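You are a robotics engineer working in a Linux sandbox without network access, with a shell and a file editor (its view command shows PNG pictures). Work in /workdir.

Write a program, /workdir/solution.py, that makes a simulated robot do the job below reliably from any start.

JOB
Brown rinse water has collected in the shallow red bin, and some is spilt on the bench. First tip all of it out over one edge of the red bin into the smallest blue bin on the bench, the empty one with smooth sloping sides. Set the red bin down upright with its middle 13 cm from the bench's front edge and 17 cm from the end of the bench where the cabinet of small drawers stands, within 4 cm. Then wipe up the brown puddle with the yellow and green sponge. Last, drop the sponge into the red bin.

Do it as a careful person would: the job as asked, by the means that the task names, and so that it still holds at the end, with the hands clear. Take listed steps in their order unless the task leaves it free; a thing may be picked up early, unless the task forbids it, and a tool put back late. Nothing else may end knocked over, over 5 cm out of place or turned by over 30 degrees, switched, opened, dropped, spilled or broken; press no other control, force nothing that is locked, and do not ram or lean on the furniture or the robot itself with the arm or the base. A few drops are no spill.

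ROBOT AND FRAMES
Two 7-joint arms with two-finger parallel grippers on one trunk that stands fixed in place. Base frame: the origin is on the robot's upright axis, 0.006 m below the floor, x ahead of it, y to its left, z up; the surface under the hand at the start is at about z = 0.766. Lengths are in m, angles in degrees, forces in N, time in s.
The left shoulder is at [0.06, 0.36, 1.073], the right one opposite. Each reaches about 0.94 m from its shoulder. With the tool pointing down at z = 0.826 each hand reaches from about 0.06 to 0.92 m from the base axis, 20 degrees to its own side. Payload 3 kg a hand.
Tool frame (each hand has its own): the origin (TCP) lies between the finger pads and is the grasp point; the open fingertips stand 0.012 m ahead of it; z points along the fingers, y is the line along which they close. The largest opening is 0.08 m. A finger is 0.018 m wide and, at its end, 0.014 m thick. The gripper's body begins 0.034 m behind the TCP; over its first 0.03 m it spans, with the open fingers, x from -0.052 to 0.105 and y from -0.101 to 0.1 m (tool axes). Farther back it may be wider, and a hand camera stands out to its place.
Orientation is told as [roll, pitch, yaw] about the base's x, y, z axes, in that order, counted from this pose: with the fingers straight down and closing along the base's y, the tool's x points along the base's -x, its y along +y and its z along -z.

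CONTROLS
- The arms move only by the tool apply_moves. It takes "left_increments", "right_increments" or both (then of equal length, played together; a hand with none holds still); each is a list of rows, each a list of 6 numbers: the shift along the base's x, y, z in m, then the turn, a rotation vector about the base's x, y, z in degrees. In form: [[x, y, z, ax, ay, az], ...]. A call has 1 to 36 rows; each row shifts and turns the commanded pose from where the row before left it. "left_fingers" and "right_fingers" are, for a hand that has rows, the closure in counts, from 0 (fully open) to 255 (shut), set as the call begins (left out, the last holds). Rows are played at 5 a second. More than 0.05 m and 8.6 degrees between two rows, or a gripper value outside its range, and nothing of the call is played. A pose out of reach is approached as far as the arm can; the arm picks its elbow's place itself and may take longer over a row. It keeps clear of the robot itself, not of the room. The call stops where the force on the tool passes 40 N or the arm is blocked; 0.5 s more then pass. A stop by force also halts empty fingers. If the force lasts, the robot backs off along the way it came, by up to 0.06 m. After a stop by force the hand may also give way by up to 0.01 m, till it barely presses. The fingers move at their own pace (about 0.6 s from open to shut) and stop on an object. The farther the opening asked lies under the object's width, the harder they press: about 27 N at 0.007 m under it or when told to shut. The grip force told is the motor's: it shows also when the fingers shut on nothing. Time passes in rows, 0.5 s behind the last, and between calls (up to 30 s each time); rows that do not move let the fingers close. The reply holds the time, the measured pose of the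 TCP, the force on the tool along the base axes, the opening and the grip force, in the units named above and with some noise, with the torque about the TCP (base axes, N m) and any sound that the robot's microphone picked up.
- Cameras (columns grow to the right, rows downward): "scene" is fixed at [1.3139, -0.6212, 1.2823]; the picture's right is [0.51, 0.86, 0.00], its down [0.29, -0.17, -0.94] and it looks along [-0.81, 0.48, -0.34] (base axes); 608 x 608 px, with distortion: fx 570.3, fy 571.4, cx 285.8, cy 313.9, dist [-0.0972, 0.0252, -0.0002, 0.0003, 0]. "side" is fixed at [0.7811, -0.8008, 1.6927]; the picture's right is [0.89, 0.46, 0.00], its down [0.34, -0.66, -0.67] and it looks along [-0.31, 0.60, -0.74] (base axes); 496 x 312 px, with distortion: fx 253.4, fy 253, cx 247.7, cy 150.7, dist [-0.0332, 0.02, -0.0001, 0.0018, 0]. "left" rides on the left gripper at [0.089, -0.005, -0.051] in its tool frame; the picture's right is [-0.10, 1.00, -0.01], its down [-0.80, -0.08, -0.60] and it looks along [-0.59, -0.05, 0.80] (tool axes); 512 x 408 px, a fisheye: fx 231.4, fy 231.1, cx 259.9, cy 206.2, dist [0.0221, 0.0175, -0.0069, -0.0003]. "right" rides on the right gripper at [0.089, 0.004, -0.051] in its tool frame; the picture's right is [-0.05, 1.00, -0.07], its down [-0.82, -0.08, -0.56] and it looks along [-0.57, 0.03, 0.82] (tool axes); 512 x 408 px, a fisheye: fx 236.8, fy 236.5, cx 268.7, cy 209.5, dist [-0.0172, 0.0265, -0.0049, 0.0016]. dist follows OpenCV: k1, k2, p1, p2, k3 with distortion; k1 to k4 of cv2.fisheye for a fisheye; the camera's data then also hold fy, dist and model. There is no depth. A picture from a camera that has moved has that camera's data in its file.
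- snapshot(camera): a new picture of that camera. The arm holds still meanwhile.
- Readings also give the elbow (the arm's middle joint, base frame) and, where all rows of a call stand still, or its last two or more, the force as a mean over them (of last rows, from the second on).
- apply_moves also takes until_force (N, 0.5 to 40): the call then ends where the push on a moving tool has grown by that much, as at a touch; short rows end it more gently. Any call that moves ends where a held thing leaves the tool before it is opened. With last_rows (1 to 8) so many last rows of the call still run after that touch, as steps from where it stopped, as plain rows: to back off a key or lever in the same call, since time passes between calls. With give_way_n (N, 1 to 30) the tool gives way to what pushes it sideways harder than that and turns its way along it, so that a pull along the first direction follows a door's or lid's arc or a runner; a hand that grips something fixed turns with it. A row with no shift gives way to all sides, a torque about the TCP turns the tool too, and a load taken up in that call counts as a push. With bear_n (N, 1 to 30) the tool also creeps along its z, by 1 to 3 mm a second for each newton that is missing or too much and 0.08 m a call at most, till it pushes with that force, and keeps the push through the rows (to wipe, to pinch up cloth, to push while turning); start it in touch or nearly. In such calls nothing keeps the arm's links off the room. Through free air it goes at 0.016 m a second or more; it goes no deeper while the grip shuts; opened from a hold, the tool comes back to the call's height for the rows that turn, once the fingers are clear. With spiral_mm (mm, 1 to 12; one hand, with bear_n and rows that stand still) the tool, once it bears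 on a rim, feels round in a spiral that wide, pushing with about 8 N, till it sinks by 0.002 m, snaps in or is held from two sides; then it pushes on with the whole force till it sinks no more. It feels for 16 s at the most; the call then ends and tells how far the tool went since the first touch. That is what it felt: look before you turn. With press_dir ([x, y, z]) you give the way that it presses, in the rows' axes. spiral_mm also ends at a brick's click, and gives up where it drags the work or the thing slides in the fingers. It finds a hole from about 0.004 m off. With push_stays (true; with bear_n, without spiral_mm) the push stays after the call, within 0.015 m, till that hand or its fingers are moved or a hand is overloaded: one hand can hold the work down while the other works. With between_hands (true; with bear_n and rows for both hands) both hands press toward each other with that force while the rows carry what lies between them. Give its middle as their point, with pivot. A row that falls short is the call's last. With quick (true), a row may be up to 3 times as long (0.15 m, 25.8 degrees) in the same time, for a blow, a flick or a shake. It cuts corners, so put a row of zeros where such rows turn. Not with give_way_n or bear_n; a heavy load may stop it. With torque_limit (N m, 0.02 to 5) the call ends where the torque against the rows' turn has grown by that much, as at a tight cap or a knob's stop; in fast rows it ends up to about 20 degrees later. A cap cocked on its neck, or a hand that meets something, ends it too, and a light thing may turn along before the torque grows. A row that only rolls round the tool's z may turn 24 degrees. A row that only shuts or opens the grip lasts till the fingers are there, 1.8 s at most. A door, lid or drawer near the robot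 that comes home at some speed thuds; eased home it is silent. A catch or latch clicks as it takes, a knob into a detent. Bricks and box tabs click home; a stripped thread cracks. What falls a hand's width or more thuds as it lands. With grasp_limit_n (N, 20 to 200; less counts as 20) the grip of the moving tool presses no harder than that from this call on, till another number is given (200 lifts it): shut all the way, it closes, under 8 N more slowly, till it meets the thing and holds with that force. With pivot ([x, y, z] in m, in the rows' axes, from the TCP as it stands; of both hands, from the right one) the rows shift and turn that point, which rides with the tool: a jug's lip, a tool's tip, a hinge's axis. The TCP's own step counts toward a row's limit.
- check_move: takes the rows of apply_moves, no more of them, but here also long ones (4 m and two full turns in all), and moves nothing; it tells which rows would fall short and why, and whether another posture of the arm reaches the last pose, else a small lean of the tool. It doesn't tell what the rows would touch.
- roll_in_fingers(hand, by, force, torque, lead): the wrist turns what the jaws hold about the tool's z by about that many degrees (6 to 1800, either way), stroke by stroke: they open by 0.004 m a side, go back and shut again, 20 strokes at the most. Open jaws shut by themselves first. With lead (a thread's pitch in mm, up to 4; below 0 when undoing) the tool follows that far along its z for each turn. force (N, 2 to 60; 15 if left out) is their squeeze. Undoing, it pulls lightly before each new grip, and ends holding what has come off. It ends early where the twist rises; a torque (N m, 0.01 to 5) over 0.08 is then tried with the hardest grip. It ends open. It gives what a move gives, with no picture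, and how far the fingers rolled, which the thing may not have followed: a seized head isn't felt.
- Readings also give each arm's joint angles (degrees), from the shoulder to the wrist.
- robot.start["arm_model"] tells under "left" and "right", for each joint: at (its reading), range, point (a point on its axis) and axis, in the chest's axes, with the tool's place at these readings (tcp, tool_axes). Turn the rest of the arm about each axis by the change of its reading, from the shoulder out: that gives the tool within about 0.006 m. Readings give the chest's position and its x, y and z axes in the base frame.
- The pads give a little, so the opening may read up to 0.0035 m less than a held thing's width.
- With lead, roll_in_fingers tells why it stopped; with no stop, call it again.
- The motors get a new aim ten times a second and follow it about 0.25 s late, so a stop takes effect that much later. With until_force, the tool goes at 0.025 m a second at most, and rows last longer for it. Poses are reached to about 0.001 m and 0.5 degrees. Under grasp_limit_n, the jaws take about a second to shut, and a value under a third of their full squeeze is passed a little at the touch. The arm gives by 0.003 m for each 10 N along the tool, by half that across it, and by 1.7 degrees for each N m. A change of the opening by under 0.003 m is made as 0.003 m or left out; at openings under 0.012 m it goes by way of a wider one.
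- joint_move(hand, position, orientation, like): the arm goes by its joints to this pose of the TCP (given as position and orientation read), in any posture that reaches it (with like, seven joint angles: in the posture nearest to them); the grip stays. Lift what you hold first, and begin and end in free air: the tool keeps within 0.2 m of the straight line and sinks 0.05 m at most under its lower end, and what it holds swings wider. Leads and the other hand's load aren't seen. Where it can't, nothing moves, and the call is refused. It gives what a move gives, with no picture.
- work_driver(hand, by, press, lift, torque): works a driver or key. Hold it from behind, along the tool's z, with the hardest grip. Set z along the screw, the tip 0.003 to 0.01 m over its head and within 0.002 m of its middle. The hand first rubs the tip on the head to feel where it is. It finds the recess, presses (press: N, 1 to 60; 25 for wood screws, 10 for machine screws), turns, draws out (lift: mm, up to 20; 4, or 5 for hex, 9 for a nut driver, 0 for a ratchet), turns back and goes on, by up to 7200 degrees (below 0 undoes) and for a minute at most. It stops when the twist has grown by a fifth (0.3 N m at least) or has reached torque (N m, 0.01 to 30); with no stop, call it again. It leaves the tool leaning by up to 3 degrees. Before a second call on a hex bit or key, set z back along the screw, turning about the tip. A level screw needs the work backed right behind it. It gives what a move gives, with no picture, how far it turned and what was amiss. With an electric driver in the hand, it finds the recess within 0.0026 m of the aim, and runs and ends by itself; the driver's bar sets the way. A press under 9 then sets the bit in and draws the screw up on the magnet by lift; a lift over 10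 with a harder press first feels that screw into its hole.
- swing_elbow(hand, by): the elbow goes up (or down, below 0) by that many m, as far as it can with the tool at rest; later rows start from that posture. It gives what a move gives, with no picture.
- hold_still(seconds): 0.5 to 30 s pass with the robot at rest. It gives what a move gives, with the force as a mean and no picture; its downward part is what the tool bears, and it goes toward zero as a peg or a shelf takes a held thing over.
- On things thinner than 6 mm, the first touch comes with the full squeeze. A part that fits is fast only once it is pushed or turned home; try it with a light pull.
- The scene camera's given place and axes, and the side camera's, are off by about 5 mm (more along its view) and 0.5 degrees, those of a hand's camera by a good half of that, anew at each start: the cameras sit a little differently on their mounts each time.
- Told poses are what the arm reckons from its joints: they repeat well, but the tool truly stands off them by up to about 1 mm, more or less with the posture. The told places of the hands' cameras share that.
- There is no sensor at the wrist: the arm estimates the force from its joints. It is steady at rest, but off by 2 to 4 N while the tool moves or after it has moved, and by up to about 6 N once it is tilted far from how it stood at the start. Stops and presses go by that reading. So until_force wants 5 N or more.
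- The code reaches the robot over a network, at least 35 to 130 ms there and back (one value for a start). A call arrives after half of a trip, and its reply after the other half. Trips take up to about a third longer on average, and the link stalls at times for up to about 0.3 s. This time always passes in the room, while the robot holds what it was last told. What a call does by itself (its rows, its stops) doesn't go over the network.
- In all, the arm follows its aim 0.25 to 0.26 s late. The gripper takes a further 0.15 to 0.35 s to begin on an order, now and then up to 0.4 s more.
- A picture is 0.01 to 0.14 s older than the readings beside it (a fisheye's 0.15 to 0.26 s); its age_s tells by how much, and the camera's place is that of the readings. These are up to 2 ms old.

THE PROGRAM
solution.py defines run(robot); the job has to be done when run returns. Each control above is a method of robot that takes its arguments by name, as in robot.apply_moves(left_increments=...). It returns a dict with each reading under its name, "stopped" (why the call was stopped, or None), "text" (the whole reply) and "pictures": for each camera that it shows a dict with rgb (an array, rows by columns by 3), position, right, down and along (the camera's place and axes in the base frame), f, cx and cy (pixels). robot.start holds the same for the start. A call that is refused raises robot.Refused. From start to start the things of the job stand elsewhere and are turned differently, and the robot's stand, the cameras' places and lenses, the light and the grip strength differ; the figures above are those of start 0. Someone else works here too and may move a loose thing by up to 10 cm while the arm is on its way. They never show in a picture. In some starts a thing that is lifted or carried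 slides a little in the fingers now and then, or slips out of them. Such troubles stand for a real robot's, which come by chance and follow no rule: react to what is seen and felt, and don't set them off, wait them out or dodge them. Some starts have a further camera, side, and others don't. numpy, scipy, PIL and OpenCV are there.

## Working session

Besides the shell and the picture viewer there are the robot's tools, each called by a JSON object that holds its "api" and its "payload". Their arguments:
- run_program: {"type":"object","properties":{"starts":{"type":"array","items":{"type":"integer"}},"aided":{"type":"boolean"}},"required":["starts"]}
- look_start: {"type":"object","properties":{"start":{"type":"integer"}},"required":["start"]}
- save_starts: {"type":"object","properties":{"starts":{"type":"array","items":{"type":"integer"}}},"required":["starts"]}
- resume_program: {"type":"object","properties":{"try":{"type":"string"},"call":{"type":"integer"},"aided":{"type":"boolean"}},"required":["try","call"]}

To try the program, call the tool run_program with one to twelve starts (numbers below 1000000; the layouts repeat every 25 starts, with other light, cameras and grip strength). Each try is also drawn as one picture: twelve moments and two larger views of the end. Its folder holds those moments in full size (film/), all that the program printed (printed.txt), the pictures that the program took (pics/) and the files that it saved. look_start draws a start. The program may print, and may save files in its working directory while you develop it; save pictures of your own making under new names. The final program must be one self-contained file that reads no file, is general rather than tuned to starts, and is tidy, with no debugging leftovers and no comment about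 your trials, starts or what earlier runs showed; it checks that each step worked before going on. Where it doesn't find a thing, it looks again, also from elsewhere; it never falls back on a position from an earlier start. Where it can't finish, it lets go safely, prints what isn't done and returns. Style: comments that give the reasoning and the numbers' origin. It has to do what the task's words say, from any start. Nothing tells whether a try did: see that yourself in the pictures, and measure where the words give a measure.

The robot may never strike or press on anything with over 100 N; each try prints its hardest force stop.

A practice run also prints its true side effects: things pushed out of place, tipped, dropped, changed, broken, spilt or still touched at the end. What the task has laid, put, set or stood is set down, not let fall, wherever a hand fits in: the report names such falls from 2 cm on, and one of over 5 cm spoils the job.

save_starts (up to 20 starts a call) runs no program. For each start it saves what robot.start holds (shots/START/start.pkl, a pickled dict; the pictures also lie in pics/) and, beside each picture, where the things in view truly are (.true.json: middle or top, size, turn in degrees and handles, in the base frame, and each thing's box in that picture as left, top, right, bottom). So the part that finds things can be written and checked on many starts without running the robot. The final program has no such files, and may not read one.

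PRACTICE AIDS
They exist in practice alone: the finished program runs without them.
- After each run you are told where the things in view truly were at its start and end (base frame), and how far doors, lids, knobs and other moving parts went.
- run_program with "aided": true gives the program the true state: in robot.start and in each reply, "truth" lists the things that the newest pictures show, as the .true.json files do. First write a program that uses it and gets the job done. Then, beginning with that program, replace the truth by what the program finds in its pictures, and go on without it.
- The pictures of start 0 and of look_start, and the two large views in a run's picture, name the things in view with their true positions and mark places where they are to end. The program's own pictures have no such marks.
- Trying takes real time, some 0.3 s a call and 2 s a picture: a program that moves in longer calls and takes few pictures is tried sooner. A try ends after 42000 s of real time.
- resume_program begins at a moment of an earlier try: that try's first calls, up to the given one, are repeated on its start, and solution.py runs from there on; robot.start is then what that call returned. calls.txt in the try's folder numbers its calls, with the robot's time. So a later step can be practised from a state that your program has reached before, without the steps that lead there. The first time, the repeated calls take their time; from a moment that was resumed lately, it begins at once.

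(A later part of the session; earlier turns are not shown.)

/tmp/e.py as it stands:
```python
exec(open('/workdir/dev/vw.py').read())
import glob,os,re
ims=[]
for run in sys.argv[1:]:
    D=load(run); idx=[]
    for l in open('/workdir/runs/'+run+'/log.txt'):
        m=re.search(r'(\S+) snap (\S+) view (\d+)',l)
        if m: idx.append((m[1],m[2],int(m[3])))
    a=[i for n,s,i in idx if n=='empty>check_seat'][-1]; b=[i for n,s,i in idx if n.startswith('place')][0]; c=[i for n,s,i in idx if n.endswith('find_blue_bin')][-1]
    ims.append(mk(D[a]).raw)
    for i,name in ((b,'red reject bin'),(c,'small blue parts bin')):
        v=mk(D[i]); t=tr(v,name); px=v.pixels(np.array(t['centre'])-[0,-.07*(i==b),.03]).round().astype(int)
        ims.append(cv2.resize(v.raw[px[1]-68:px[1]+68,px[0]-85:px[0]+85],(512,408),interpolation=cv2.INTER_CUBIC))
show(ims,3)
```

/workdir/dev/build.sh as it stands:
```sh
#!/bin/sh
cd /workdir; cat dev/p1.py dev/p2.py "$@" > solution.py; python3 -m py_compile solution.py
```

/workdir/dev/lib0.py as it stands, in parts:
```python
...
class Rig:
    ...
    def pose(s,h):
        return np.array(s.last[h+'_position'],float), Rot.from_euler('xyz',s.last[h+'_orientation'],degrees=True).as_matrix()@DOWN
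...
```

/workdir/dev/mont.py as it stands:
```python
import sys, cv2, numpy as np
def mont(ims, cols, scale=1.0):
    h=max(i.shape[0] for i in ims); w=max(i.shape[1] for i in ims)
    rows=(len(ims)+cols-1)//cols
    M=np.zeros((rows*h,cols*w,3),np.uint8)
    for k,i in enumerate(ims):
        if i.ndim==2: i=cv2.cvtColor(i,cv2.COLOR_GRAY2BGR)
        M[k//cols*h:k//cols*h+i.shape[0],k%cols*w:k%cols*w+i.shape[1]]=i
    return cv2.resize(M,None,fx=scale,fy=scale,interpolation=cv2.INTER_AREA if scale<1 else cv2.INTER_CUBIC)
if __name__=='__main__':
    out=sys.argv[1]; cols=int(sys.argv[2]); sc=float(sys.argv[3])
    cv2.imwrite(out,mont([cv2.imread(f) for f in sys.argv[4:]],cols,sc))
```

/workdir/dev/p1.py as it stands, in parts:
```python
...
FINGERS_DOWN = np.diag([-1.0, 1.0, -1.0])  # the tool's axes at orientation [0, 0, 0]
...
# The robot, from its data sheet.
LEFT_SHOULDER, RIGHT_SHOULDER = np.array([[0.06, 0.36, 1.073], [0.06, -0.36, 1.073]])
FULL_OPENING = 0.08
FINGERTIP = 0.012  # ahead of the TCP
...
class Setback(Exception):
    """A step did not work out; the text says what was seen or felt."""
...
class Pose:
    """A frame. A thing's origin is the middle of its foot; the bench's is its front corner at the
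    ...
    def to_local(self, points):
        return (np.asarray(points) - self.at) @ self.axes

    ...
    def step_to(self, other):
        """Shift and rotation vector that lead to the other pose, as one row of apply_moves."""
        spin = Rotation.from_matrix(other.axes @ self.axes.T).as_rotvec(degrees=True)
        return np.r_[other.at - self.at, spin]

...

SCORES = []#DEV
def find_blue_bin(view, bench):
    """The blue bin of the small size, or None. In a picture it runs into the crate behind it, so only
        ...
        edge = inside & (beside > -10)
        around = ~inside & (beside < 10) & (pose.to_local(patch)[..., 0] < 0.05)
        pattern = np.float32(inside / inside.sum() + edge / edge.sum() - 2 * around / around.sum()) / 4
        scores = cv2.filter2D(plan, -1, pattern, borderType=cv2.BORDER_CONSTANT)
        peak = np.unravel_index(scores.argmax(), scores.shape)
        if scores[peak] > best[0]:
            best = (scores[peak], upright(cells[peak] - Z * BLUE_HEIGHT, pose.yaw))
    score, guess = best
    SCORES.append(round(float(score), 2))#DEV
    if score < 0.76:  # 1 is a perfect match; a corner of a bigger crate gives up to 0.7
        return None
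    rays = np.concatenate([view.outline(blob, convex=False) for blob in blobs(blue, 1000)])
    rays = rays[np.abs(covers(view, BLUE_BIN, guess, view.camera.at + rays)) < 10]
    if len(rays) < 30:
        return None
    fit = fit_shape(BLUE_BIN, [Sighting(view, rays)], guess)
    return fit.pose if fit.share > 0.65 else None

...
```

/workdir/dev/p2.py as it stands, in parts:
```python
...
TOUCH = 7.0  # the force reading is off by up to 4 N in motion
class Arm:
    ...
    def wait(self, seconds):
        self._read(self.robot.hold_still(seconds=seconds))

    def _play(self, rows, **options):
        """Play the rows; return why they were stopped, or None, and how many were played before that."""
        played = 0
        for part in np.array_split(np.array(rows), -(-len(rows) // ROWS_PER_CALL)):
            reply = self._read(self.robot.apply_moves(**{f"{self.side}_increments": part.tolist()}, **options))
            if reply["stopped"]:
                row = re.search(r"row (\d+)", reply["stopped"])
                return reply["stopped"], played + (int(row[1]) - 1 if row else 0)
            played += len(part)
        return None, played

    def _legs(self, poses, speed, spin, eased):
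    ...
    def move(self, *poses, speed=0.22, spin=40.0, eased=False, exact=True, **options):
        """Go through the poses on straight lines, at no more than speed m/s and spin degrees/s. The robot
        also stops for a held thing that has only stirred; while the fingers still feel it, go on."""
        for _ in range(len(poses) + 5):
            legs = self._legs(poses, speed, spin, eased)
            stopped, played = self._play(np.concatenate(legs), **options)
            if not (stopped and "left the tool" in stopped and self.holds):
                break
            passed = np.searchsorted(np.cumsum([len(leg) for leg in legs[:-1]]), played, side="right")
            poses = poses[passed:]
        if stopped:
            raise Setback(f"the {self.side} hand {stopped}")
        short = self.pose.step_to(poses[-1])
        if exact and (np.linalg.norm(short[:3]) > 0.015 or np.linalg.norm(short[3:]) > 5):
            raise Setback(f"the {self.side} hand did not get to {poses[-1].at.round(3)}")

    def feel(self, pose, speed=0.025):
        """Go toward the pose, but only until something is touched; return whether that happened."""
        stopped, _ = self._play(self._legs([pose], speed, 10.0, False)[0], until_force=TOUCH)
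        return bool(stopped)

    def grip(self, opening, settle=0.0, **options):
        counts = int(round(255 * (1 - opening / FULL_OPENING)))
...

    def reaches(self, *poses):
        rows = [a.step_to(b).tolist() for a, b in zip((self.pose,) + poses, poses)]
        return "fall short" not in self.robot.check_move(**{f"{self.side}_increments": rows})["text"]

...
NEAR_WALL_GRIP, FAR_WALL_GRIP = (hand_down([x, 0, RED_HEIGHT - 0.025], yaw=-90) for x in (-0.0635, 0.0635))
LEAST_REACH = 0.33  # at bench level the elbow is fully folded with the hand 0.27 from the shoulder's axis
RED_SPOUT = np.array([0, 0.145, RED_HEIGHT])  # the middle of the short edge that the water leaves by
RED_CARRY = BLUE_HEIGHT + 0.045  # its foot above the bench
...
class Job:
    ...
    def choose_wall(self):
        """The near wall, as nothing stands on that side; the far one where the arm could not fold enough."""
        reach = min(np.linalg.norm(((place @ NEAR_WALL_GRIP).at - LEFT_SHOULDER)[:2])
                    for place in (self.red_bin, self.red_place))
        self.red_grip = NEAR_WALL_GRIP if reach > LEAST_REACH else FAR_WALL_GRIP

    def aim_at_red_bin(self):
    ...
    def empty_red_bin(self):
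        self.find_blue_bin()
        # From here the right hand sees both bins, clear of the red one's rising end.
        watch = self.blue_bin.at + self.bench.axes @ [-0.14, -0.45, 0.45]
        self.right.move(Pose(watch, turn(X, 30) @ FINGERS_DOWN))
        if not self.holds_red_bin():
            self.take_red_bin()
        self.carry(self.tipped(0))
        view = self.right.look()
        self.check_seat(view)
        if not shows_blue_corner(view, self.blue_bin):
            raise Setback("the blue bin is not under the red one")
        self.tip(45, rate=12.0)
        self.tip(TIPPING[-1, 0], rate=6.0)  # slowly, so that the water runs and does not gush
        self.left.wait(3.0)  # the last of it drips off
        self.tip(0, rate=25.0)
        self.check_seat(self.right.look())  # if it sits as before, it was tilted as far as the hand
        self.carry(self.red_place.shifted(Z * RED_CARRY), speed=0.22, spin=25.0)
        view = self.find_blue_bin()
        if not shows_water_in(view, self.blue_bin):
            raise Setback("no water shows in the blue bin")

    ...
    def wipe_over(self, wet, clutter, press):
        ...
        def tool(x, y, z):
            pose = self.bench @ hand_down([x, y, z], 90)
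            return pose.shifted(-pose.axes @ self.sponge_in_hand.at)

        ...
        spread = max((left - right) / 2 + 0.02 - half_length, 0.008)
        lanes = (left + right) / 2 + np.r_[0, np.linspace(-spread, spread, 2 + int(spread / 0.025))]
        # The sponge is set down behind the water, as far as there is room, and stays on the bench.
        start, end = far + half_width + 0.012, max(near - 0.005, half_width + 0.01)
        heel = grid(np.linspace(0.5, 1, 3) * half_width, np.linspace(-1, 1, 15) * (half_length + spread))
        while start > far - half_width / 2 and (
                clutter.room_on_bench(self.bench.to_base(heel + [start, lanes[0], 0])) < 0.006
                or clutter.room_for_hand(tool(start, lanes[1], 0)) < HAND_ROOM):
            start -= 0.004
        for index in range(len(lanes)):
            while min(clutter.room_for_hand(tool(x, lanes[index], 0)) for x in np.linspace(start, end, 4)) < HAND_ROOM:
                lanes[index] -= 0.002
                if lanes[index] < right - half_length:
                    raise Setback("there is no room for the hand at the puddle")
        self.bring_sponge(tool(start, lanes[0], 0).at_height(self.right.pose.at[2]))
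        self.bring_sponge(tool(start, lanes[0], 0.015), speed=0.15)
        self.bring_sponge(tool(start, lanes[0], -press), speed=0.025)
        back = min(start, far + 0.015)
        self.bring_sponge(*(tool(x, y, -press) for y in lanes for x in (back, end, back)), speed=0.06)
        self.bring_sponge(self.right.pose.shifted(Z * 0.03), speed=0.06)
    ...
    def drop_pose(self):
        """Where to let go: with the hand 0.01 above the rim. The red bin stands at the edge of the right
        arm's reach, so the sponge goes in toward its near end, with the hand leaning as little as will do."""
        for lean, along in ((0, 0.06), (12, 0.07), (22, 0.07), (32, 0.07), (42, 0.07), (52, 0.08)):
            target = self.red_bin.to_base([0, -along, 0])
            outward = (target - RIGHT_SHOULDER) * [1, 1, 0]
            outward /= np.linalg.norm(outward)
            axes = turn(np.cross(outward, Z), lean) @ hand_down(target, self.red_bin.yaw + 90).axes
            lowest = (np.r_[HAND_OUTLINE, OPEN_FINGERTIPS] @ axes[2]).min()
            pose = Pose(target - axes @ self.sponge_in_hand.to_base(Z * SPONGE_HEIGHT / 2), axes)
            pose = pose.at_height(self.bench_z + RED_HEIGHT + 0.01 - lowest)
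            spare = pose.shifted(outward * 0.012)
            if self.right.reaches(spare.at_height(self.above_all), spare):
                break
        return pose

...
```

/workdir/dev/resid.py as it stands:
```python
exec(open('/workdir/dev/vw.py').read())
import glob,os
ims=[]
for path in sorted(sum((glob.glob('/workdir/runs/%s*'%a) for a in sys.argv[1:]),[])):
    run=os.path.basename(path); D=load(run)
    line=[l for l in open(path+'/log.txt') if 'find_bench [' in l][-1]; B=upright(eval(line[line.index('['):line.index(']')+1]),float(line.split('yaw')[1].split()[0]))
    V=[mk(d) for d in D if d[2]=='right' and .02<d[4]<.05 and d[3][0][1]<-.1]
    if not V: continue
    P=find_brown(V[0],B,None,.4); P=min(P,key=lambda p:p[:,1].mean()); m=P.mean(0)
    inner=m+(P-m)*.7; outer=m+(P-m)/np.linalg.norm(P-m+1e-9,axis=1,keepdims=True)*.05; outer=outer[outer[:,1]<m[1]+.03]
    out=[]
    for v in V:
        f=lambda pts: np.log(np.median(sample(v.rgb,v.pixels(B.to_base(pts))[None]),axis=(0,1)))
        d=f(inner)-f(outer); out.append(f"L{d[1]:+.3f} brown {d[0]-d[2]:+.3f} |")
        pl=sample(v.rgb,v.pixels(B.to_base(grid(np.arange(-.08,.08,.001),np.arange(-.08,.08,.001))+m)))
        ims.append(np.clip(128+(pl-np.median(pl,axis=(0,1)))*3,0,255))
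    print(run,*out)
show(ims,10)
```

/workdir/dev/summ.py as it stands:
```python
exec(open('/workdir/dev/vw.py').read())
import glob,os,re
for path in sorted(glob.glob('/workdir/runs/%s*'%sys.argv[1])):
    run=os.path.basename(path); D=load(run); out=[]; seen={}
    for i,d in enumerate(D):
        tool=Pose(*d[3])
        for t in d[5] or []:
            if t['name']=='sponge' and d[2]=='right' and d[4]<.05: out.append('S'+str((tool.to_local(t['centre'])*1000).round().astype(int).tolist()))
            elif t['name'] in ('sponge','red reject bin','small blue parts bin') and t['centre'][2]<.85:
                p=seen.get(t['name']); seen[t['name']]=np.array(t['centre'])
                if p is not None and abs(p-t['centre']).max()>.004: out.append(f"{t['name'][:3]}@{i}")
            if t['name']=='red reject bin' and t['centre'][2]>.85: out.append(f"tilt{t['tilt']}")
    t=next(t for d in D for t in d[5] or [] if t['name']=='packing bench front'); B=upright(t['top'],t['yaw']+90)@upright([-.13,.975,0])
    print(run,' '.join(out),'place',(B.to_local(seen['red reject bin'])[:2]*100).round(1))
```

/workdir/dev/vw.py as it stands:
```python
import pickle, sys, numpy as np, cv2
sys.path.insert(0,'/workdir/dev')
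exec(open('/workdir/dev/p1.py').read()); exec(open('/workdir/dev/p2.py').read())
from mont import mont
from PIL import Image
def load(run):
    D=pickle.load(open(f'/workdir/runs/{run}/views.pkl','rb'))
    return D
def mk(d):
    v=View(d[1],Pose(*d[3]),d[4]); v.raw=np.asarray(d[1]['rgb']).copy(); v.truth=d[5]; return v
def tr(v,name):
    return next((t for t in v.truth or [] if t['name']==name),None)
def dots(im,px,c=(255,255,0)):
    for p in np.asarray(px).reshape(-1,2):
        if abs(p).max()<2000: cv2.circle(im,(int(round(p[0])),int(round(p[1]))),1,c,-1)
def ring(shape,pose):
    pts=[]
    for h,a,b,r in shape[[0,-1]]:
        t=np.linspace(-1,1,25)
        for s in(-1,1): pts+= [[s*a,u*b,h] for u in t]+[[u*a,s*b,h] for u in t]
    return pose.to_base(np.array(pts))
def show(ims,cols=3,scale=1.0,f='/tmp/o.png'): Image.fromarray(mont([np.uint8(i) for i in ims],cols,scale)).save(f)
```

View /tmp/o.png

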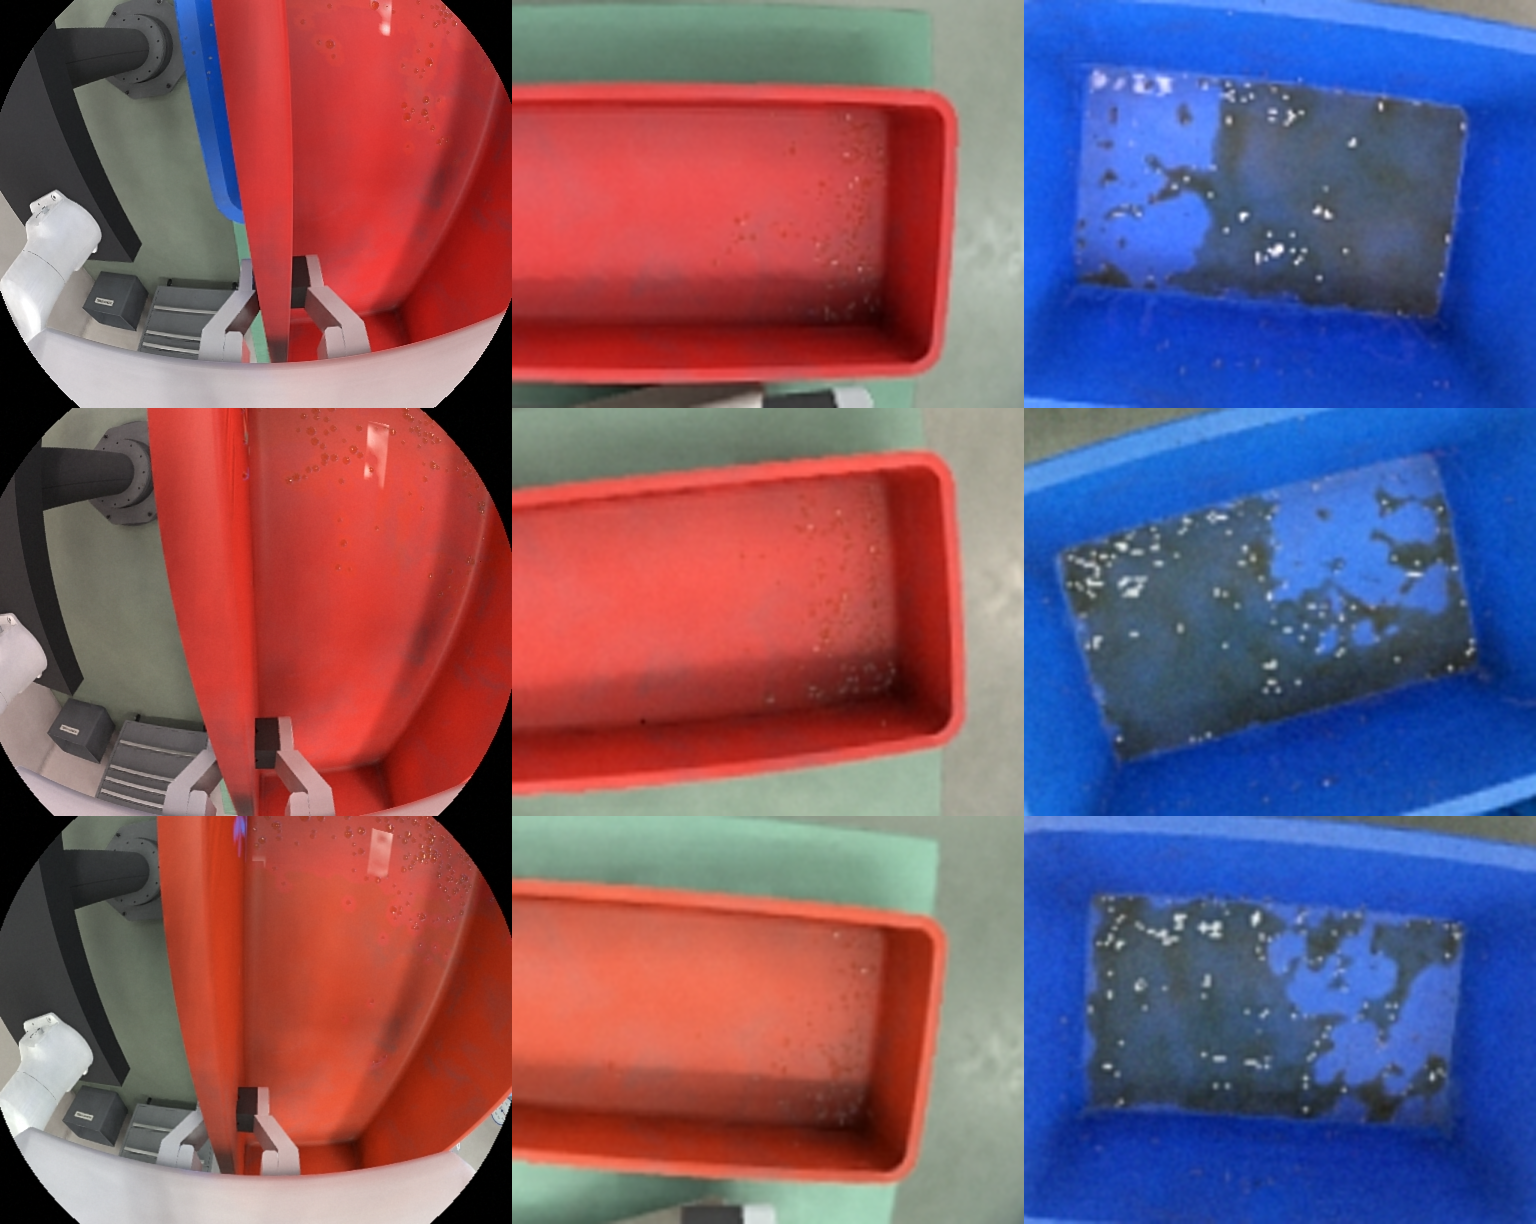

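```bash
cd /workdir; grep -h "EXTRA" runs/0{18,24,25,30}*/log.txt | sed 's/.*EXTRA//' | sed "s/'stops so far': '[^']*'//" | sed 's/[0-9.]\+/N/g' | sort | uniq -c | sort -rn | cut -c1-420 | head -20; grep "out of reach" runs/0{1,2,3}*/log.txt | grep -v start128 | cut -c1-600 | head -20
```

```text
    107  {}
      4  {'left hand out of reach, approached as far as the arm can': 'row N (row N: joint N, N at its end (N is at the shoulder); short by N m and N degrees)', }
```

```bash
cd /workdir; python3 - <<'E'
p=open('dev/p2.py').read()
p=p.replace('''                return reply["stopped"], played + (int(row[1]) - 1 if row else 0)
''','''                return reply["stopped"], played + (int(row[1]) - 1 if row else 0)
            if "out of reach" in reply["text"]:
                break  # the remaining rows would start from the wrong place
''')
p=p.replace('''        short = self.pose.step_to(poses[-1])
        if exact and (np.linalg.norm(short[:3]) > 0.015 or np.linalg.norm(short[3:]) > 5):
            raise Setback(f"the {self.side} hand did not get to {poses[-1].at.round(3)}")
''','''        if exact:
            self._confirm(poses[-1])

    def _confirm(self, pose):
        short = self.pose.step_to(pose)
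        if np.linalg.norm(short[:3]) > 0.015 or np.linalg.norm(short[3:]) > 5:
            raise Setback(f"the {self.side} hand did not get to {pose.at.round(3)}")
''')
p=p.replace('''until_force=TOUCH)
        return bool(stopped)''','''until_force=TOUCH)
        if not stopped:
            self._confirm(pose)
        return bool(stopped)''')
p=p.replace("self.left.wait(3.0)","self.left.wait(6.0)")
open('dev/p2.py','w').write(p)
E
sh dev/build.sh dev/dbg.py
```

```text
(no output)
```

{"api": "run_program", "payload": {"starts": [128,303], "aided": true}}

```text
start 128: the program ran to its end; ended at 164 s after 83 calls; force stops 0; side effects: none; picture: runs/031_start128/film.png
truly, at the start (base frame, m): red reject bin middle [0.374, 0.473, 0.807], turned -75.0 degrees; small blue parts bin middle [0.37, 0.061, 0.835], turned -79.0 degrees; packing bench front top [0.42, -0.339, 0.77], turned -85.0 degrees; sponge middle [0.404, -0.5, 0.786]; tare key middle [0.547, 0.386, 0.834], slid to -0.0 (shut 0.0, open 0.002); scale power key middle [0.558, 0.341, 0.834], slid to -0.0 (shut 0.0, open 0.002)
truly, at the end (base frame, m): red reject bin middle [0.331, 0.458, 0.807], turned -84.0 degrees; small blue parts bin middle [0.37, 0.061, 0.835], turned -79.0 degrees; packing bench front top [0.42, -0.339, 0.77], turned -85.0 degrees; sponge middle [0.337, 0.395, 0.79]; no-go ring gauge middle [0.553, -0.353, 0.777], turned -122.0 degrees; ring gauge middle [0.629, -0.269, 0.777], turned -80.0 degrees; tare key middle [0.547, 0.386, 0.834], slid to -0.0 (shut 0.0, open 0.002); scale power key middle [0.558, 0.341, 0.834], slid to -0.0 (shut 0.0, open 0.002); steel shaft middle [0.696, -0.124, 0.788], turned -2.0 degrees; steel shaft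 middle [0.724, -0.14, 0.788], turned 0.0 degrees; steel shaft middle [0.724, -0.101, 0.788], turned 5.0 degrees; steel shaft middle [0.695, -0.042, 0.793], turned 8.0 degrees; steel shaft middle [0.725, -0.085, 0.788], turned 3.0 degrees; steel shaft middle [0.788, -0.281, 0.802], turned 27.0 degrees; steel shaft middle [0.731, -0.069, 0.794], turned 4.0 degrees; parts scale middle [0.636, 0.457, 0.815], turned -77.0 degrees
truly, parts that move: tare key slides from 0 (shut) to 2 (open) mm: -0 at the start, -0 to -0 on the way, -0 at the end; scale power key slides from 0 (shut) to 2 (open) mm: -0 at the start, -0 to -0 on the way, -0 at the end; top left parts cabinet drawer slides from 0 (shut) to 125 (open) mm: 0 at the start, 0 to 0 on the way, 0 at the end
The job is done.

start 303: the program ran to its end; ended at 167 s after 83 calls; force stops 0; side effects: none; picture: runs/031_start303/film.png
truly, at the start (base frame, m): red reject bin middle [0.374, 0.473, 0.805], turned -75.0 degrees; small blue parts bin middle [0.37, 0.061, 0.832], turned -80.0 degrees; packing bench front top [0.42, -0.339, 0.768], turned -85.0 degrees; sponge middle [0.404, -0.501, 0.784]; tare key middle [0.548, 0.386, 0.832], slid to -0.0 (shut 0.0, open 0.002)
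truly, at the end (base frame, m): red reject bin middle [0.328, 0.459, 0.805], turned -84.0 degrees; small blue parts bin middle [0.37, 0.061, 0.832], turned -80.0 degrees; packing bench front top [0.42, -0.339, 0.768], turned -85.0 degrees; sponge middle [0.338, 0.398, 0.788]; no-go ring gauge middle [0.553, -0.353, 0.774], turned -122.0 degrees; ring gauge middle [0.629, -0.269, 0.774], turned -80.0 degrees; tare key middle [0.548, 0.386, 0.832], slid to -0.0 (shut 0.0, open 0.002); scale power key middle [0.558, 0.341, 0.832], slid to -0.0 (shut 0.0, open 0.002); steel shaft middle [0.696, -0.124, 0.786], turned -2.0 degrees; steel shaft middle [0.724, -0.141, 0.786], turned 0.0 degrees; steel shaft middle [0.724, -0.101, 0.786], turned 5.0 degrees; steel shaft middle [0.695, -0.042, 0.79], turned 8.0 degrees; steel shaft middle [0.725, -0.085, 0.786], turned 3.0 degrees; steel shaft middle [0.788, -0.281, 0.8], turned 27.0 degrees; parts scale middle [0.636, 0.457, 0.812], turned -77.0 degrees; steel shaft middle [0.731, -0.069, 0.791], turned 4.0 degrees
truly, parts that move: tare key slides from 0 (shut) to 2 (open) mm: -0 at the start, -0 to -0 on the way, -0 at the end; scale power key slides from 0 (shut) to 2 (open) mm: -0 at the start, -0 to -0 on the way, -0 at the end; top left parts cabinet drawer slides from 0 (shut) to 125 (open) mm: 0 at the start, 0 to 0 on the way, 0 at the end
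The job is done.
```

```bash
cd /workdir; python3 dev/summ.py 031; python3 dev/resid.py 031; python3 /tmp/e.py 031_start128 031_start303; grep -h "empty>tip\|) empty l\|empty>take l" runs/031_start*/log.txt | cut -c1-200; tail -qn1 runs/031*/log.txt
```

```text
031_start128 red@7 tilt1 tilt0 tilt0 tilt0 tilt0 tilt0 red@14 S[0, 0, 15] S[0, 0, 15] spo@22 place [ 11.1 -17.3]
031_start303 red@7 tilt0 tilt0 tilt0 tilt0 tilt0 tilt0 red@14 S[0, 0, 16] S[-1, 0, 16] spo@22 place [ 10.8 -17.2]
031_start128 L-0.513 brown +0.296 | L-0.121 brown +0.002 |
031_start303 L-0.403 brown +0.392 | L-0.091 brown -0.016 |
20 t=36.8 (2) empty>take l [0.4364, 0.4911, 0.8201] [0.0, 0.1, -74.6] F [-1.3, 0.7, 1.1] w 0.0302 g 0.1 q [25, 11, -39, 155, 24, 18, -111]  
26 t=43.1 (1) empty>take l [0.4395, 0.4918, 0.8199] [0.1, -0.2, -74.6] F [-1.4, -1.4, 0.0] w 0.0029 g 42.3 q [24, 12, -38, 154, 25, 18, -112]  
28 t=47.3 (5) empty>take l [0.4367, 0.4918, 0.9957] [0.0, 0.3, -74.6] F [-0.4, 1.8, -2.3] w 0.0029 g 42.0 q [23, -26, -42, 151, -23, 51, -76]  
30 t=55.0 (9) empty l [0.4548, -0.0381, 0.9957] [0.1, -0.5, -79.3] F [-1.6, 0.7, -2.2] w 0.0029 g 41.8 q [52, 7, -7, 122, 1, 51, -35]  
33 t=59.5 (12) empty>tip l [0.4619, -0.0711, 1.0159] [-0.2, -44.7, -79.2] F [0.1, 1.4, -3.3] w 0.0029 g 41.5 q [47, 3, 0, 132, 77, 23, -100]  
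34 t=65.3 (76) empty>tip l [0.4507, -0.0131, 1.0389] [1.5, -75.2, -80.7] F [-0.4, -0.7, -2.6] w 0.0029 g 41.6 q [40, -5, -6, 144, 117, 50, -143]  
35 t=71.1 (177) empty>tip l [0.4365, 0.0628, 1.051] [178.4, -73.9, 102.3] F [0.5, -0.4, -1.7] w 0.0029 g 41.8 q [31, 0, -16, 156, 120, 94, -159]  
36 t=77.6 (159) empty l [0.4366, 0.0626, 1.0511] [178.4, -74.0, 102.3] F [0.5, -0.4, -1.6] w 0.0029 g 42.3 q [31, 0, -16, 156, 120, 94, -159]  
37 t=82.6 (130) empty>tip l [0.4549, -0.0362, 0.996] [0.1, 0.0, -79.3] F [-0.2, -0.4, -2.2] w 0.0029 g 42.7 q [54, 7, -10, 122, 1, 52, -35]  
40 t=87.1 (106) empty l [0.3958, 0.4656, 0.9959] [-0.2, -0.1, -84.0] F [-1.4, -0.6, -1.1] w 0.0029 g 42.1 q [21, -36, -40, 158, -28, 55, -80]  
20 t=37.2 (2) empty>take l [0.4357, 0.4922, 0.8172] [0.1, -0.3, -74.7] F [1.3, 0.9, 1.2] w 0.0298 g 0.0 q [15, 10, -30, 156, 20, 16, -108]  
26 t=44.0 (1) empty>take l [0.4384, 0.4924, 0.8172] [0.0, -0.2, -74.7] F [-0.1, 1.4, 1.8] w 0.003 g 23.8 q [14, 11, -30, 155, 20, 17, -108]  
28 t=48.2 (5) empty>take l [0.4366, 0.4931, 0.9929] [0.0, -0.3, -74.7] F [-1.2, 0.1, -1.1] w 0.003 g 23.8 q [14, -23, -34, 152, -16, 49, -82]  
30 t=56.1 (9) empty l [0.4498, -0.0453, 0.9929] [0.1, -0.2, -79.4] F [1.0, 1.6, -1.5] w 0.003 g 24.0 q [42, 8, 5, 121, -1, 51, -33]  
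33 t=60.6 (13) empty>tip l [0.4568, -0.0785, 1.0131] [0.1, -44.4, -79.2] F [0.5, -1.4, -2.4] w 0.003 g 24.1 q [36, 4, 13, 132, 77, 21, -99]  
34 t=66.4 (78) empty>tip l [0.446, -0.0203, 1.036] [0.0, -75.3, -79.4] F [1.4, -0.3, -2.1] w 0.003 g 23.9 q [28, -5, 7, 144, 118, 50, -143]  
35 t=72.2 (178) empty>tip l [0.4307, 0.0549, 1.0482] [179.9, -74.1, 100.7] F [1.0, -0.7, -2.4] w 0.003 g 24.3 q [20, 0, -3, 156, 122, 94, -159]  
36 t=78.8 (170) empty l [0.4307, 0.055, 1.0487] [179.8, -74.1, 100.8] F [1.5, -1.0, -3.0] w 0.003 g 24.1 q [20, 0, -3, 156, 122, 94, -159]  
37 t=83.9 (139) empty>tip l [0.4498, -0.0445, 0.9932] [0.2, -0.2, -79.1] F [1.1, 1.2, 0.6] w 0.003 g 23.8 q [39, 7, 7, 122, -1, 51, -32]  
40 t=88.5 (108) empty l [0.3906, 0.4665, 0.9931] [0.0, 0.0, -84.5] F [2.0, 0.2, -1.6] w 0.003 g 23.5 q [11, -34, -30, 160, -21, 52, -86]  
real 2756
real 2930
```

View /tmp/o.png

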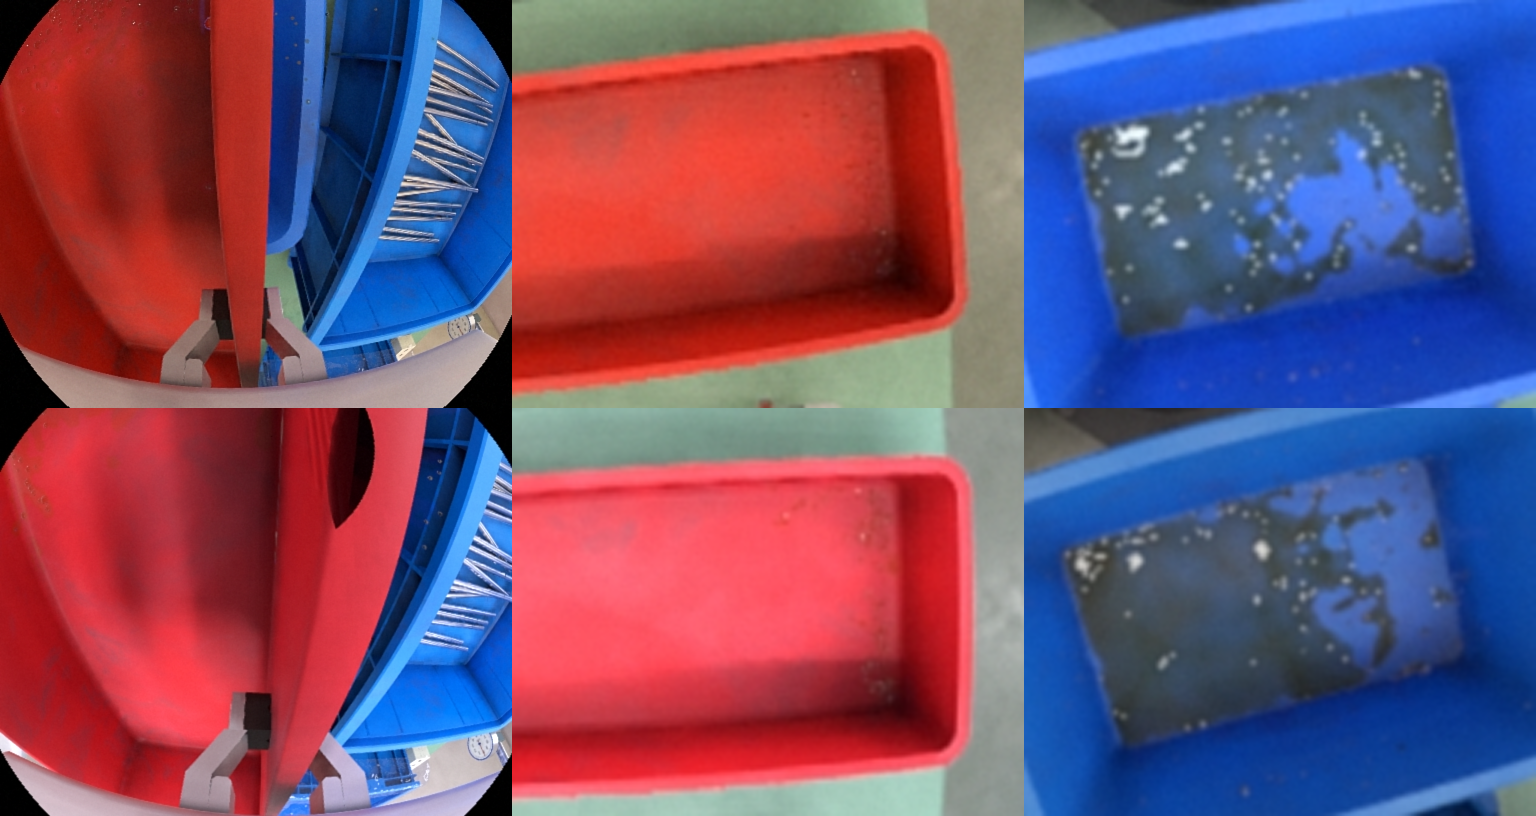

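View /workdir/runs/031_start128/film.png

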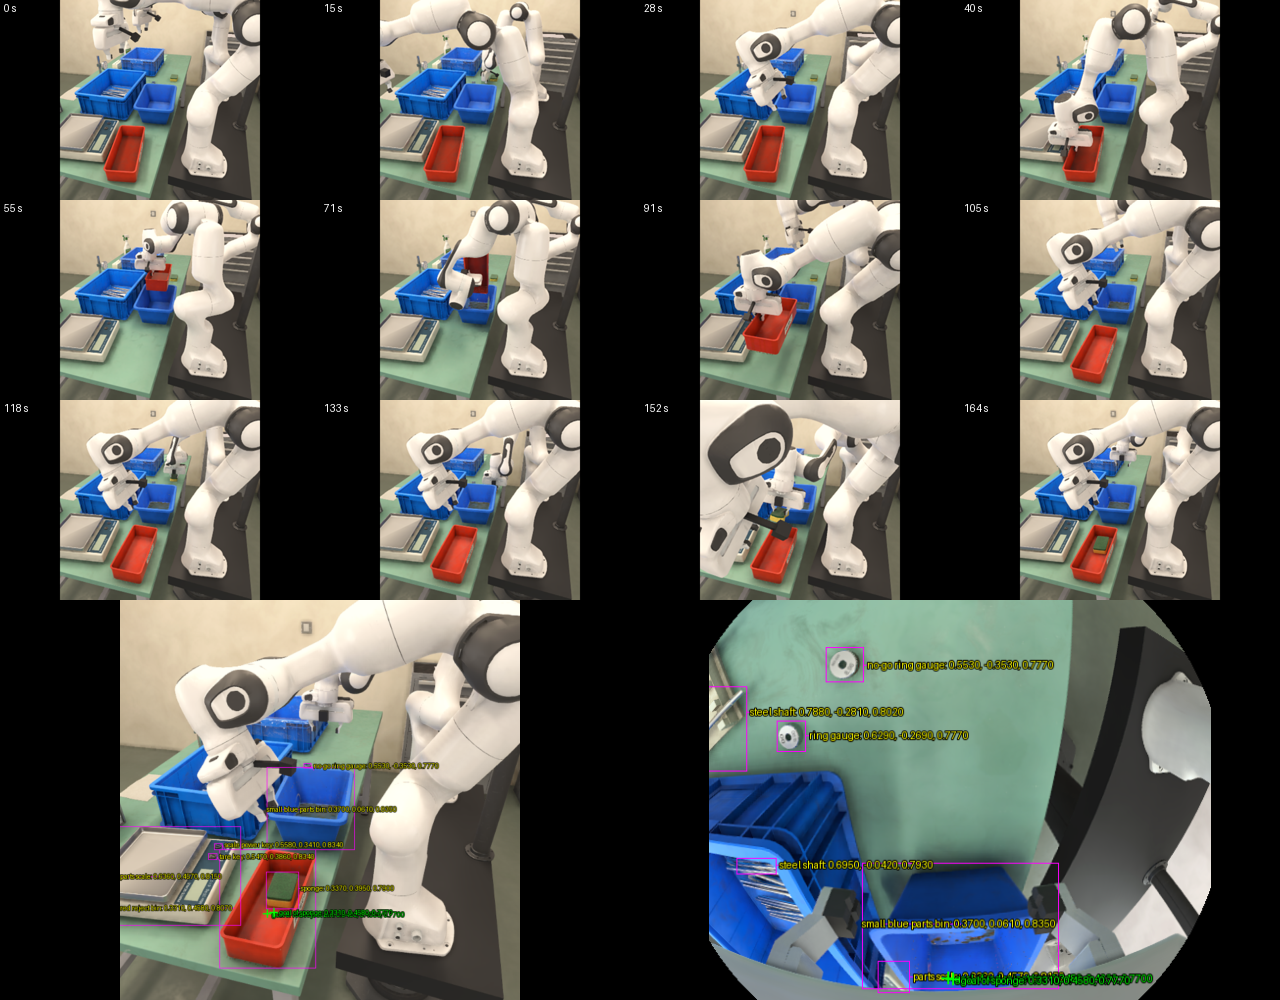

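```bash
cd /workdir; cat > /tmp/f.py <<'E'
exec(open('/workdir/dev/vw.py').read())
import glob,os
R={'left':[], 'right':[]}
for p in glob.glob('/workdir/shots/*/start.pkl'):
    s=pickle.load(open(p,'rb')); n=int(p.split('/')[-2])
    for side in R:
        T=Pose(np.array(s[side+'_position']),Rotation.from_euler('xyz',s[side+'_orientation'],degrees=True).as_matrix()@FINGERS_DOWN)
        pic=s['pictures'][side]
        R[side].append(np.r_[n,T.to_local(pic['position']),np.array(pic['along'])@T.axes])
np.set_printoptions(suppress=True,precision=3,linewidth=150)
for side,A in R.items():
    A=np.array(A); print(side,len(A),A.min(0)[1:],A.max(0)[1:],A.mean(0)[1:],A.std(0)[1:]); print(A[np.argsort(-A[:,3])[:8]]); print(A[A[:,0]==303])
E
python3 /tmp/f.py
```

```text
left 93 [ 0.081 -0.007 -0.054 -0.631 -0.069  0.774] [ 0.093  0.006 -0.047 -0.488  0.073  0.872] [ 0.087 -0.001 -0.051 -0.562  0.005  0.825] [0.003 0.004 0.002 0.041 0.039 0.028]
[[   210.         0.085     -0.004     -0.047     -0.571      0.039      0.82 ]
 [   232.         0.084     -0.001     -0.047     -0.589     -0.066      0.805]
 [   175.         0.082      0.        -0.047     -0.526     -0.068      0.848]
 [  4007.         0.082     -0.006     -0.048     -0.498      0.051      0.866]
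 [  4010.         0.082     -0.        -0.048     -0.622     -0.004      0.783]
 [  1011.         0.084      0.006     -0.048     -0.531      0.06       0.845]
 [   161.         0.081      0.003     -0.048     -0.538      0.065      0.841]
 [900000.         0.088      0.001     -0.048     -0.496     -0.048      0.867]]
[[303.      0.085  -0.007  -0.049  -0.582  -0.018   0.813]]
right 93 [ 0.083 -0.006 -0.055 -0.631 -0.068  0.775] [ 0.096  0.006 -0.048 -0.489  0.069  0.872] [ 0.09  -0.    -0.051 -0.567  0.003  0.822] [0.003 0.003 0.002 0.041 0.039 0.028]
[[453.      0.083   0.001  -0.048  -0.614   0.019   0.789]
 [  9.      0.089   0.002  -0.048  -0.603  -0.042   0.797]
 [  1.      0.091  -0.005  -0.048  -0.56    0.057   0.827]
 [328.      0.087  -0.001  -0.048  -0.53   -0.044   0.847]
 [ 11.      0.087   0.005  -0.048  -0.556  -0.014   0.831]
 [156.      0.091   0.003  -0.048  -0.553  -0.      0.833]
 [158.      0.092   0.003  -0.048  -0.624  -0.001   0.781]
 [207.      0.089  -0.     -0.048  -0.493   0.045   0.869]]
[[303.      0.094   0.004  -0.05   -0.6     0.063   0.797]]
```

```bash
cd /workdir; python3 - <<'E'
p=open('dev/p1.py').read()
p=p.replace("LEFT_SHOULDER, RIGHT_SHOULDER = np.array([[0.06, 0.36, 1.073], [0.06, -0.36, 1.073]])\n",
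 'SHOULDERS = {"left": np.array([0.06, 0.36, 1.073]), "right": np.array([0.06, -0.36, 1.073])}\n'
 'FOLDED_REACH = 0.29  # the elbow\'s range lets a hand at bench level no nearer to its shoulder\'s axis\n')
p=p.replace("SCORES = []#DEV\n","").replace("    SCORES.append(round(float(score), 2))#DEV\n","")
open('dev/p1.py','w').write(p)
p=open('dev/p2.py').read()
p=p.replace("LEAST_REACH = 0.33  # at bench level the elbow is fully folded with the hand 0.27 from the shoulder's axis\n","")
p=p.replace('''    def reaches(self, *poses):''','''    def outward(self, point):
        """The level line from the shoulder's upright axis to the point."""
        return (point - SHOULDERS[self.side]) * [1, 1, 0]

    def cramped(self, pose, spare=0.0):
        return np.linalg.norm(self.outward(pose.at)) < FOLDED_REACH + spare

    def reaches(self, *poses):''')
p=p.replace('''        reach = min(np.linalg.norm(((place @ NEAR_WALL_GRIP).at - LEFT_SHOULDER)[:2])
                    for place in (self.red_bin, self.red_place))
        self.red_grip = NEAR_WALL_GRIP if reach > LEAST_REACH else FAR_WALL_GRIP
''','''        places = (self.red_bin, self.red_place)
        cramped = any(self.left.cramped(place @ NEAR_WALL_GRIP, spare=0.04) for place in places)
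        self.red_grip = FAR_WALL_GRIP if cramped else NEAR_WALL_GRIP
''')
p=p.replace('''            outward = (target - RIGHT_SHOULDER) * [1, 1, 0]
''','''            outward = self.right.outward(target)
''')
p=p.replace('''            start -= 0.004
''','''            start -= 0.004
        while end < near + half_width / 2 and any(self.right.cramped(tool(end, lane, 0)) for lane in lanes):
            end += 0.004
''')
p=p.replace("self.left.wait(6.0)","self.left.wait(4.0)")
open('dev/p2.py','w').write(p)
E
sh dev/build.sh; grep -n "DEV\|SCORES\|truth" solution.py; awk 'length>120{print FILENAME": "FNR": "length}' solution.py; python3 -m pyflakes solution.py 2>&1 | head; python3 - <<'E'
import re
s=open('/workdir/solution.py').read()
names=set(re.findall(r'def (\w+)',s))|set(re.findall(r'\b([A-Z][A-Z_]{2,})\b',s))
print([n for n in names if len(re.findall(r'\b'+n+r'\b',s))<2])
E
sed -n 535,700p solution.py
```

```text
python3.13: No module named pyflakes
['INTER_LINEAR', 'INTER_NEAREST', '__matmul__', 'RETR_EXTERNAL', 'run', 'CHAIN_APPROX_NONE', 'BORDER_CONSTANT', 'stepped']
        return self._least(self.low_things, points)


# -------------------------------------------------------------------------------------- moving

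ROW_TIME, ROWS_PER_CALL = 0.2, 36
ROW_SHIFT, ROW_TURN = 0.048, 8.4  # just under the most that a row may ask
TOUCH = 7.0  # the force reading is off by up to 4 N in motion


class Arm:
    def __init__(self, robot, side):
        self.robot, self.side = robot, side
        self._read(robot.start)

    def _read(self, reply):
        spin = Rotation.from_euler("xyz", reply[f"{self.side}_orientation"], degrees=True).as_matrix()
        self.pose = Pose(np.array(reply[f"{self.side}_position"], float), spin @ FINGERS_DOWN)
        self.opening = reply[f"{self.side}_width"]
        self.squeeze = reply[f"{self.side}_finger_force"]
        return reply

    @property
    def holds(self):
        """Empty fingers either shut fully, or stop at the opening asked and press on nothing."""
        return self.opening > 0.0015 and self.squeeze > 2

    def look(self):
        return View(self.robot.snapshot(camera=self.side)["pictures"][self.side], self.pose, self.opening)

    def wait(self, seconds):
        self._read(self.robot.hold_still(seconds=seconds))

    def _play(self, rows, **options):
        """Play the rows; return why they were stopped, or None, and how many were played before that."""
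        played = 0
        for part in np.array_split(np.array(rows), -(-len(rows) // ROWS_PER_CALL)):
            reply = self._read(self.robot.apply_moves(**{f"{self.side}_increments": part.tolist()}, **options))
            if reply["stopped"]:
                row = re.search(r"row (\d+)", reply["stopped"])
                return reply["stopped"], played + (int(row[1]) - 1 if row else 0)
            if "out of reach" in reply["text"]:
                break  # the remaining rows would start from the wrong place
            played += len(part)
        return None, played

    def _legs(self, poses, speed, spin, eased):
        """For each pose, the rows that lead to it from the one before."""
        shift, swing = min(speed * ROW_TIME, ROW_SHIFT), min(spin * ROW_TIME, ROW_TURN)
        legs = []
        for last, pose in zip([self.pose, *poses], poses):
            step = last.step_to(pose)
            count = max(np.linalg.norm(step[:3]) / shift, np.linalg.norm(step[3:]) / swing, 1e-6)
            if eased:  # half a cosine, whose middle is pi / 2 times as fast as its mean
                count = min(int(np.ceil(count * np.pi / 2)), ROWS_PER_CALL)  # a second call would jerk
                done = (1 - np.cos(np.linspace(0, np.pi, count + 1))) / 2
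            else:
                done = np.linspace(0, 1, int(np.ceil(count)) + 1)
            legs.append(np.diff(done)[:, None] * step)
        return legs

    def move(self, *poses, speed=0.22, spin=40.0, eased=False, exact=True, **options):
        """Go through the poses on straight lines, at no more than speed m/s and spin degrees/s. The robot
        also stops for a held thing that has only stirred; while the fingers still feel it, go on."""
        for _ in range(len(poses) + 5):
            legs = self._legs(poses, speed, spin, eased)
            stopped, played = self._play(np.concatenate(legs), **options)
            if not (stopped and "left the tool" in stopped and self.holds):
                break
            passed = np.searchsorted(np.cumsum([len(leg) for leg in legs[:-1]]), played, side="right")
            poses = poses[passed:]
        if stopped:
            raise Setback(f"the {self.side} hand {stopped}")
        if exact:
            self._confirm(poses[-1])

    def _confirm(self, pose):
        short = self.pose.step_to(pose)
        if np.linalg.norm(short[:3]) > 0.015 or np.linalg.norm(short[3:]) > 5:
            raise Setback(f"the {self.side} hand did not get to {pose.at.round(3)}")

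    def feel(self, pose, speed=0.025):
        """Go toward the pose, but only until something is touched; return whether that happened."""
        stopped, _ = self._play(self._legs([pose], speed, 10.0, False)[0], until_force=TOUCH)
        if not stopped:
            self._confirm(pose)
        return bool(stopped)

    def grip(self, opening, settle=0.0, **options):
        counts = int(round(255 * (1 - opening / FULL_OPENING)))
        rows = np.zeros((1 + round(settle / ROW_TIME), 6))
        self._play(rows, **{f"{self.side}_fingers": counts}, **options)

    def outward(self, point):
        """The level line from the shoulder's upright axis to the point."""
        return (point - SHOULDERS[self.side]) * [1, 1, 0]

    def cramped(self, pose, spare=0.0):
        return np.linalg.norm(self.outward(pose.at)) < FOLDED_REACH + spare

    def reaches(self, *poses):
        rows = [a.step_to(b).tolist() for a, b in zip((self.pose,) + poses, poses)]
        return "fall short" not in self.robot.check_move(**{f"{self.side}_increments": rows})["text"]

    def travel(self, pose, over, **options):
        """Go to the pose without coming below the height over on the way across. A wide turn is split,
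        so that it goes by way of yaw 0: the wrist cannot go round the other way."""
        way = [self.pose.at_height(max(over, self.pose.at[2])), pose.at_height(max(over, pose.at[2])), pose]
        if abs(self.pose.yaw - pose.yaw) > 150:
            way.insert(1, hand_down((way[0].at + way[1].at) / 2, (self.pose.yaw + pose.yaw) / 2))
        self.move(*way, **options)


# ------------------------------------------------------------------------------------- the job

TRIES = 4
# The bench's height is told as about 0.766 and varies by 0.01; it is felt for over three times that.
ROUGH_BENCH_Z, BENCH_Z_RANGE = 0.766, 0.03
LEFT_ASIDE = (-0.1, 0.3, 0.42)  # from the red bin: it shows from there, and the right hand has room

# The red bin is pinched in the middle of a long wall, where the load's lever is only half its width.
# The wall is 3 mm thick and its middle 0.0635 from the bin's. 0.025 under the rim the pads clear the
# lip and the palm keeps 9 mm off it.
RED_WALL = 0.003
NEAR_WALL_GRIP, FAR_WALL_GRIP = (hand_down([x, 0, RED_HEIGHT - 0.025], yaw=-90) for x in (-0.0635, 0.0635))
RED_SPOUT = np.array([0, 0.145, RED_HEIGHT])  # the middle of the short edge that the water leaves by
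RED_CARRY = BLUE_HEIGHT + 0.045  # its foot above the bench
SCALE_MARGIN = 0.012  # of the 0.04 allowed, toward the front: the scale stands right behind the place

# Tipping over the short edge keeps the stream (0.12 wide) well within the blue bin's mouth (0.2).
# Rows: tilt, the spout's place along the blue bin, its height above the bench. The spout sinks to
# the rim's level as soon as the tilt allows, for a short fall. Upright walls drain past 90 degrees.
TIPPING = np.array([[0, 0.03, RED_CARRY + RED_HEIGHT],
                    [45, -0.03, BLUE_HEIGHT + 0.03],
                    [65, -0.03, BLUE_HEIGHT + 0.005],
                    [106, -0.03, BLUE_HEIGHT + 0.005]])

# The sponge is pinched across its width, with the fingertips above the ring gauges' 0.014 and so
# well clear of the bench in wiping. Squashed to this opening it pushes back with about 6 N.
SPONGE_GRIP_HEIGHT, SPONGE_OPENING = FINGERTIP + 0.016, 0.036
WIPE_PRESS = 0.005  # the foam gives about 1 mm for each newton
HAND_ROOM = 0.008  # the least gap between the hand and a bin


class Job:
    def __init__(self, robot):
        self.troubles = (Setback, robot.Refused)
        self.left, self.right = Arm(robot, "left"), Arm(robot, "right")
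        self.bench = self.red_bin = self.blue_bin = self.sponge = None  # where they were last seen
        self.red_grip, self.sponge_top = NEAR_WALL_GRIP, "green"
        self.as_gripped = self.sponge_in_hand = self.puddle = None

    @property
    def bench_z(self):
        return ROUGH_BENCH_Z if self.bench is None else self.bench.at[2]

    @property
    def above_all(self):
        """A height of the TCP at which the fingers, even with the sponge, pass over the crates."""
        return self.bench_z + CRATE_HEIGHT + 0.05

    def look_from(self, arm, pose):
        arm.travel(pose, self.above_all, exact=False)
        return arm.look()

    # ---- finding things
```

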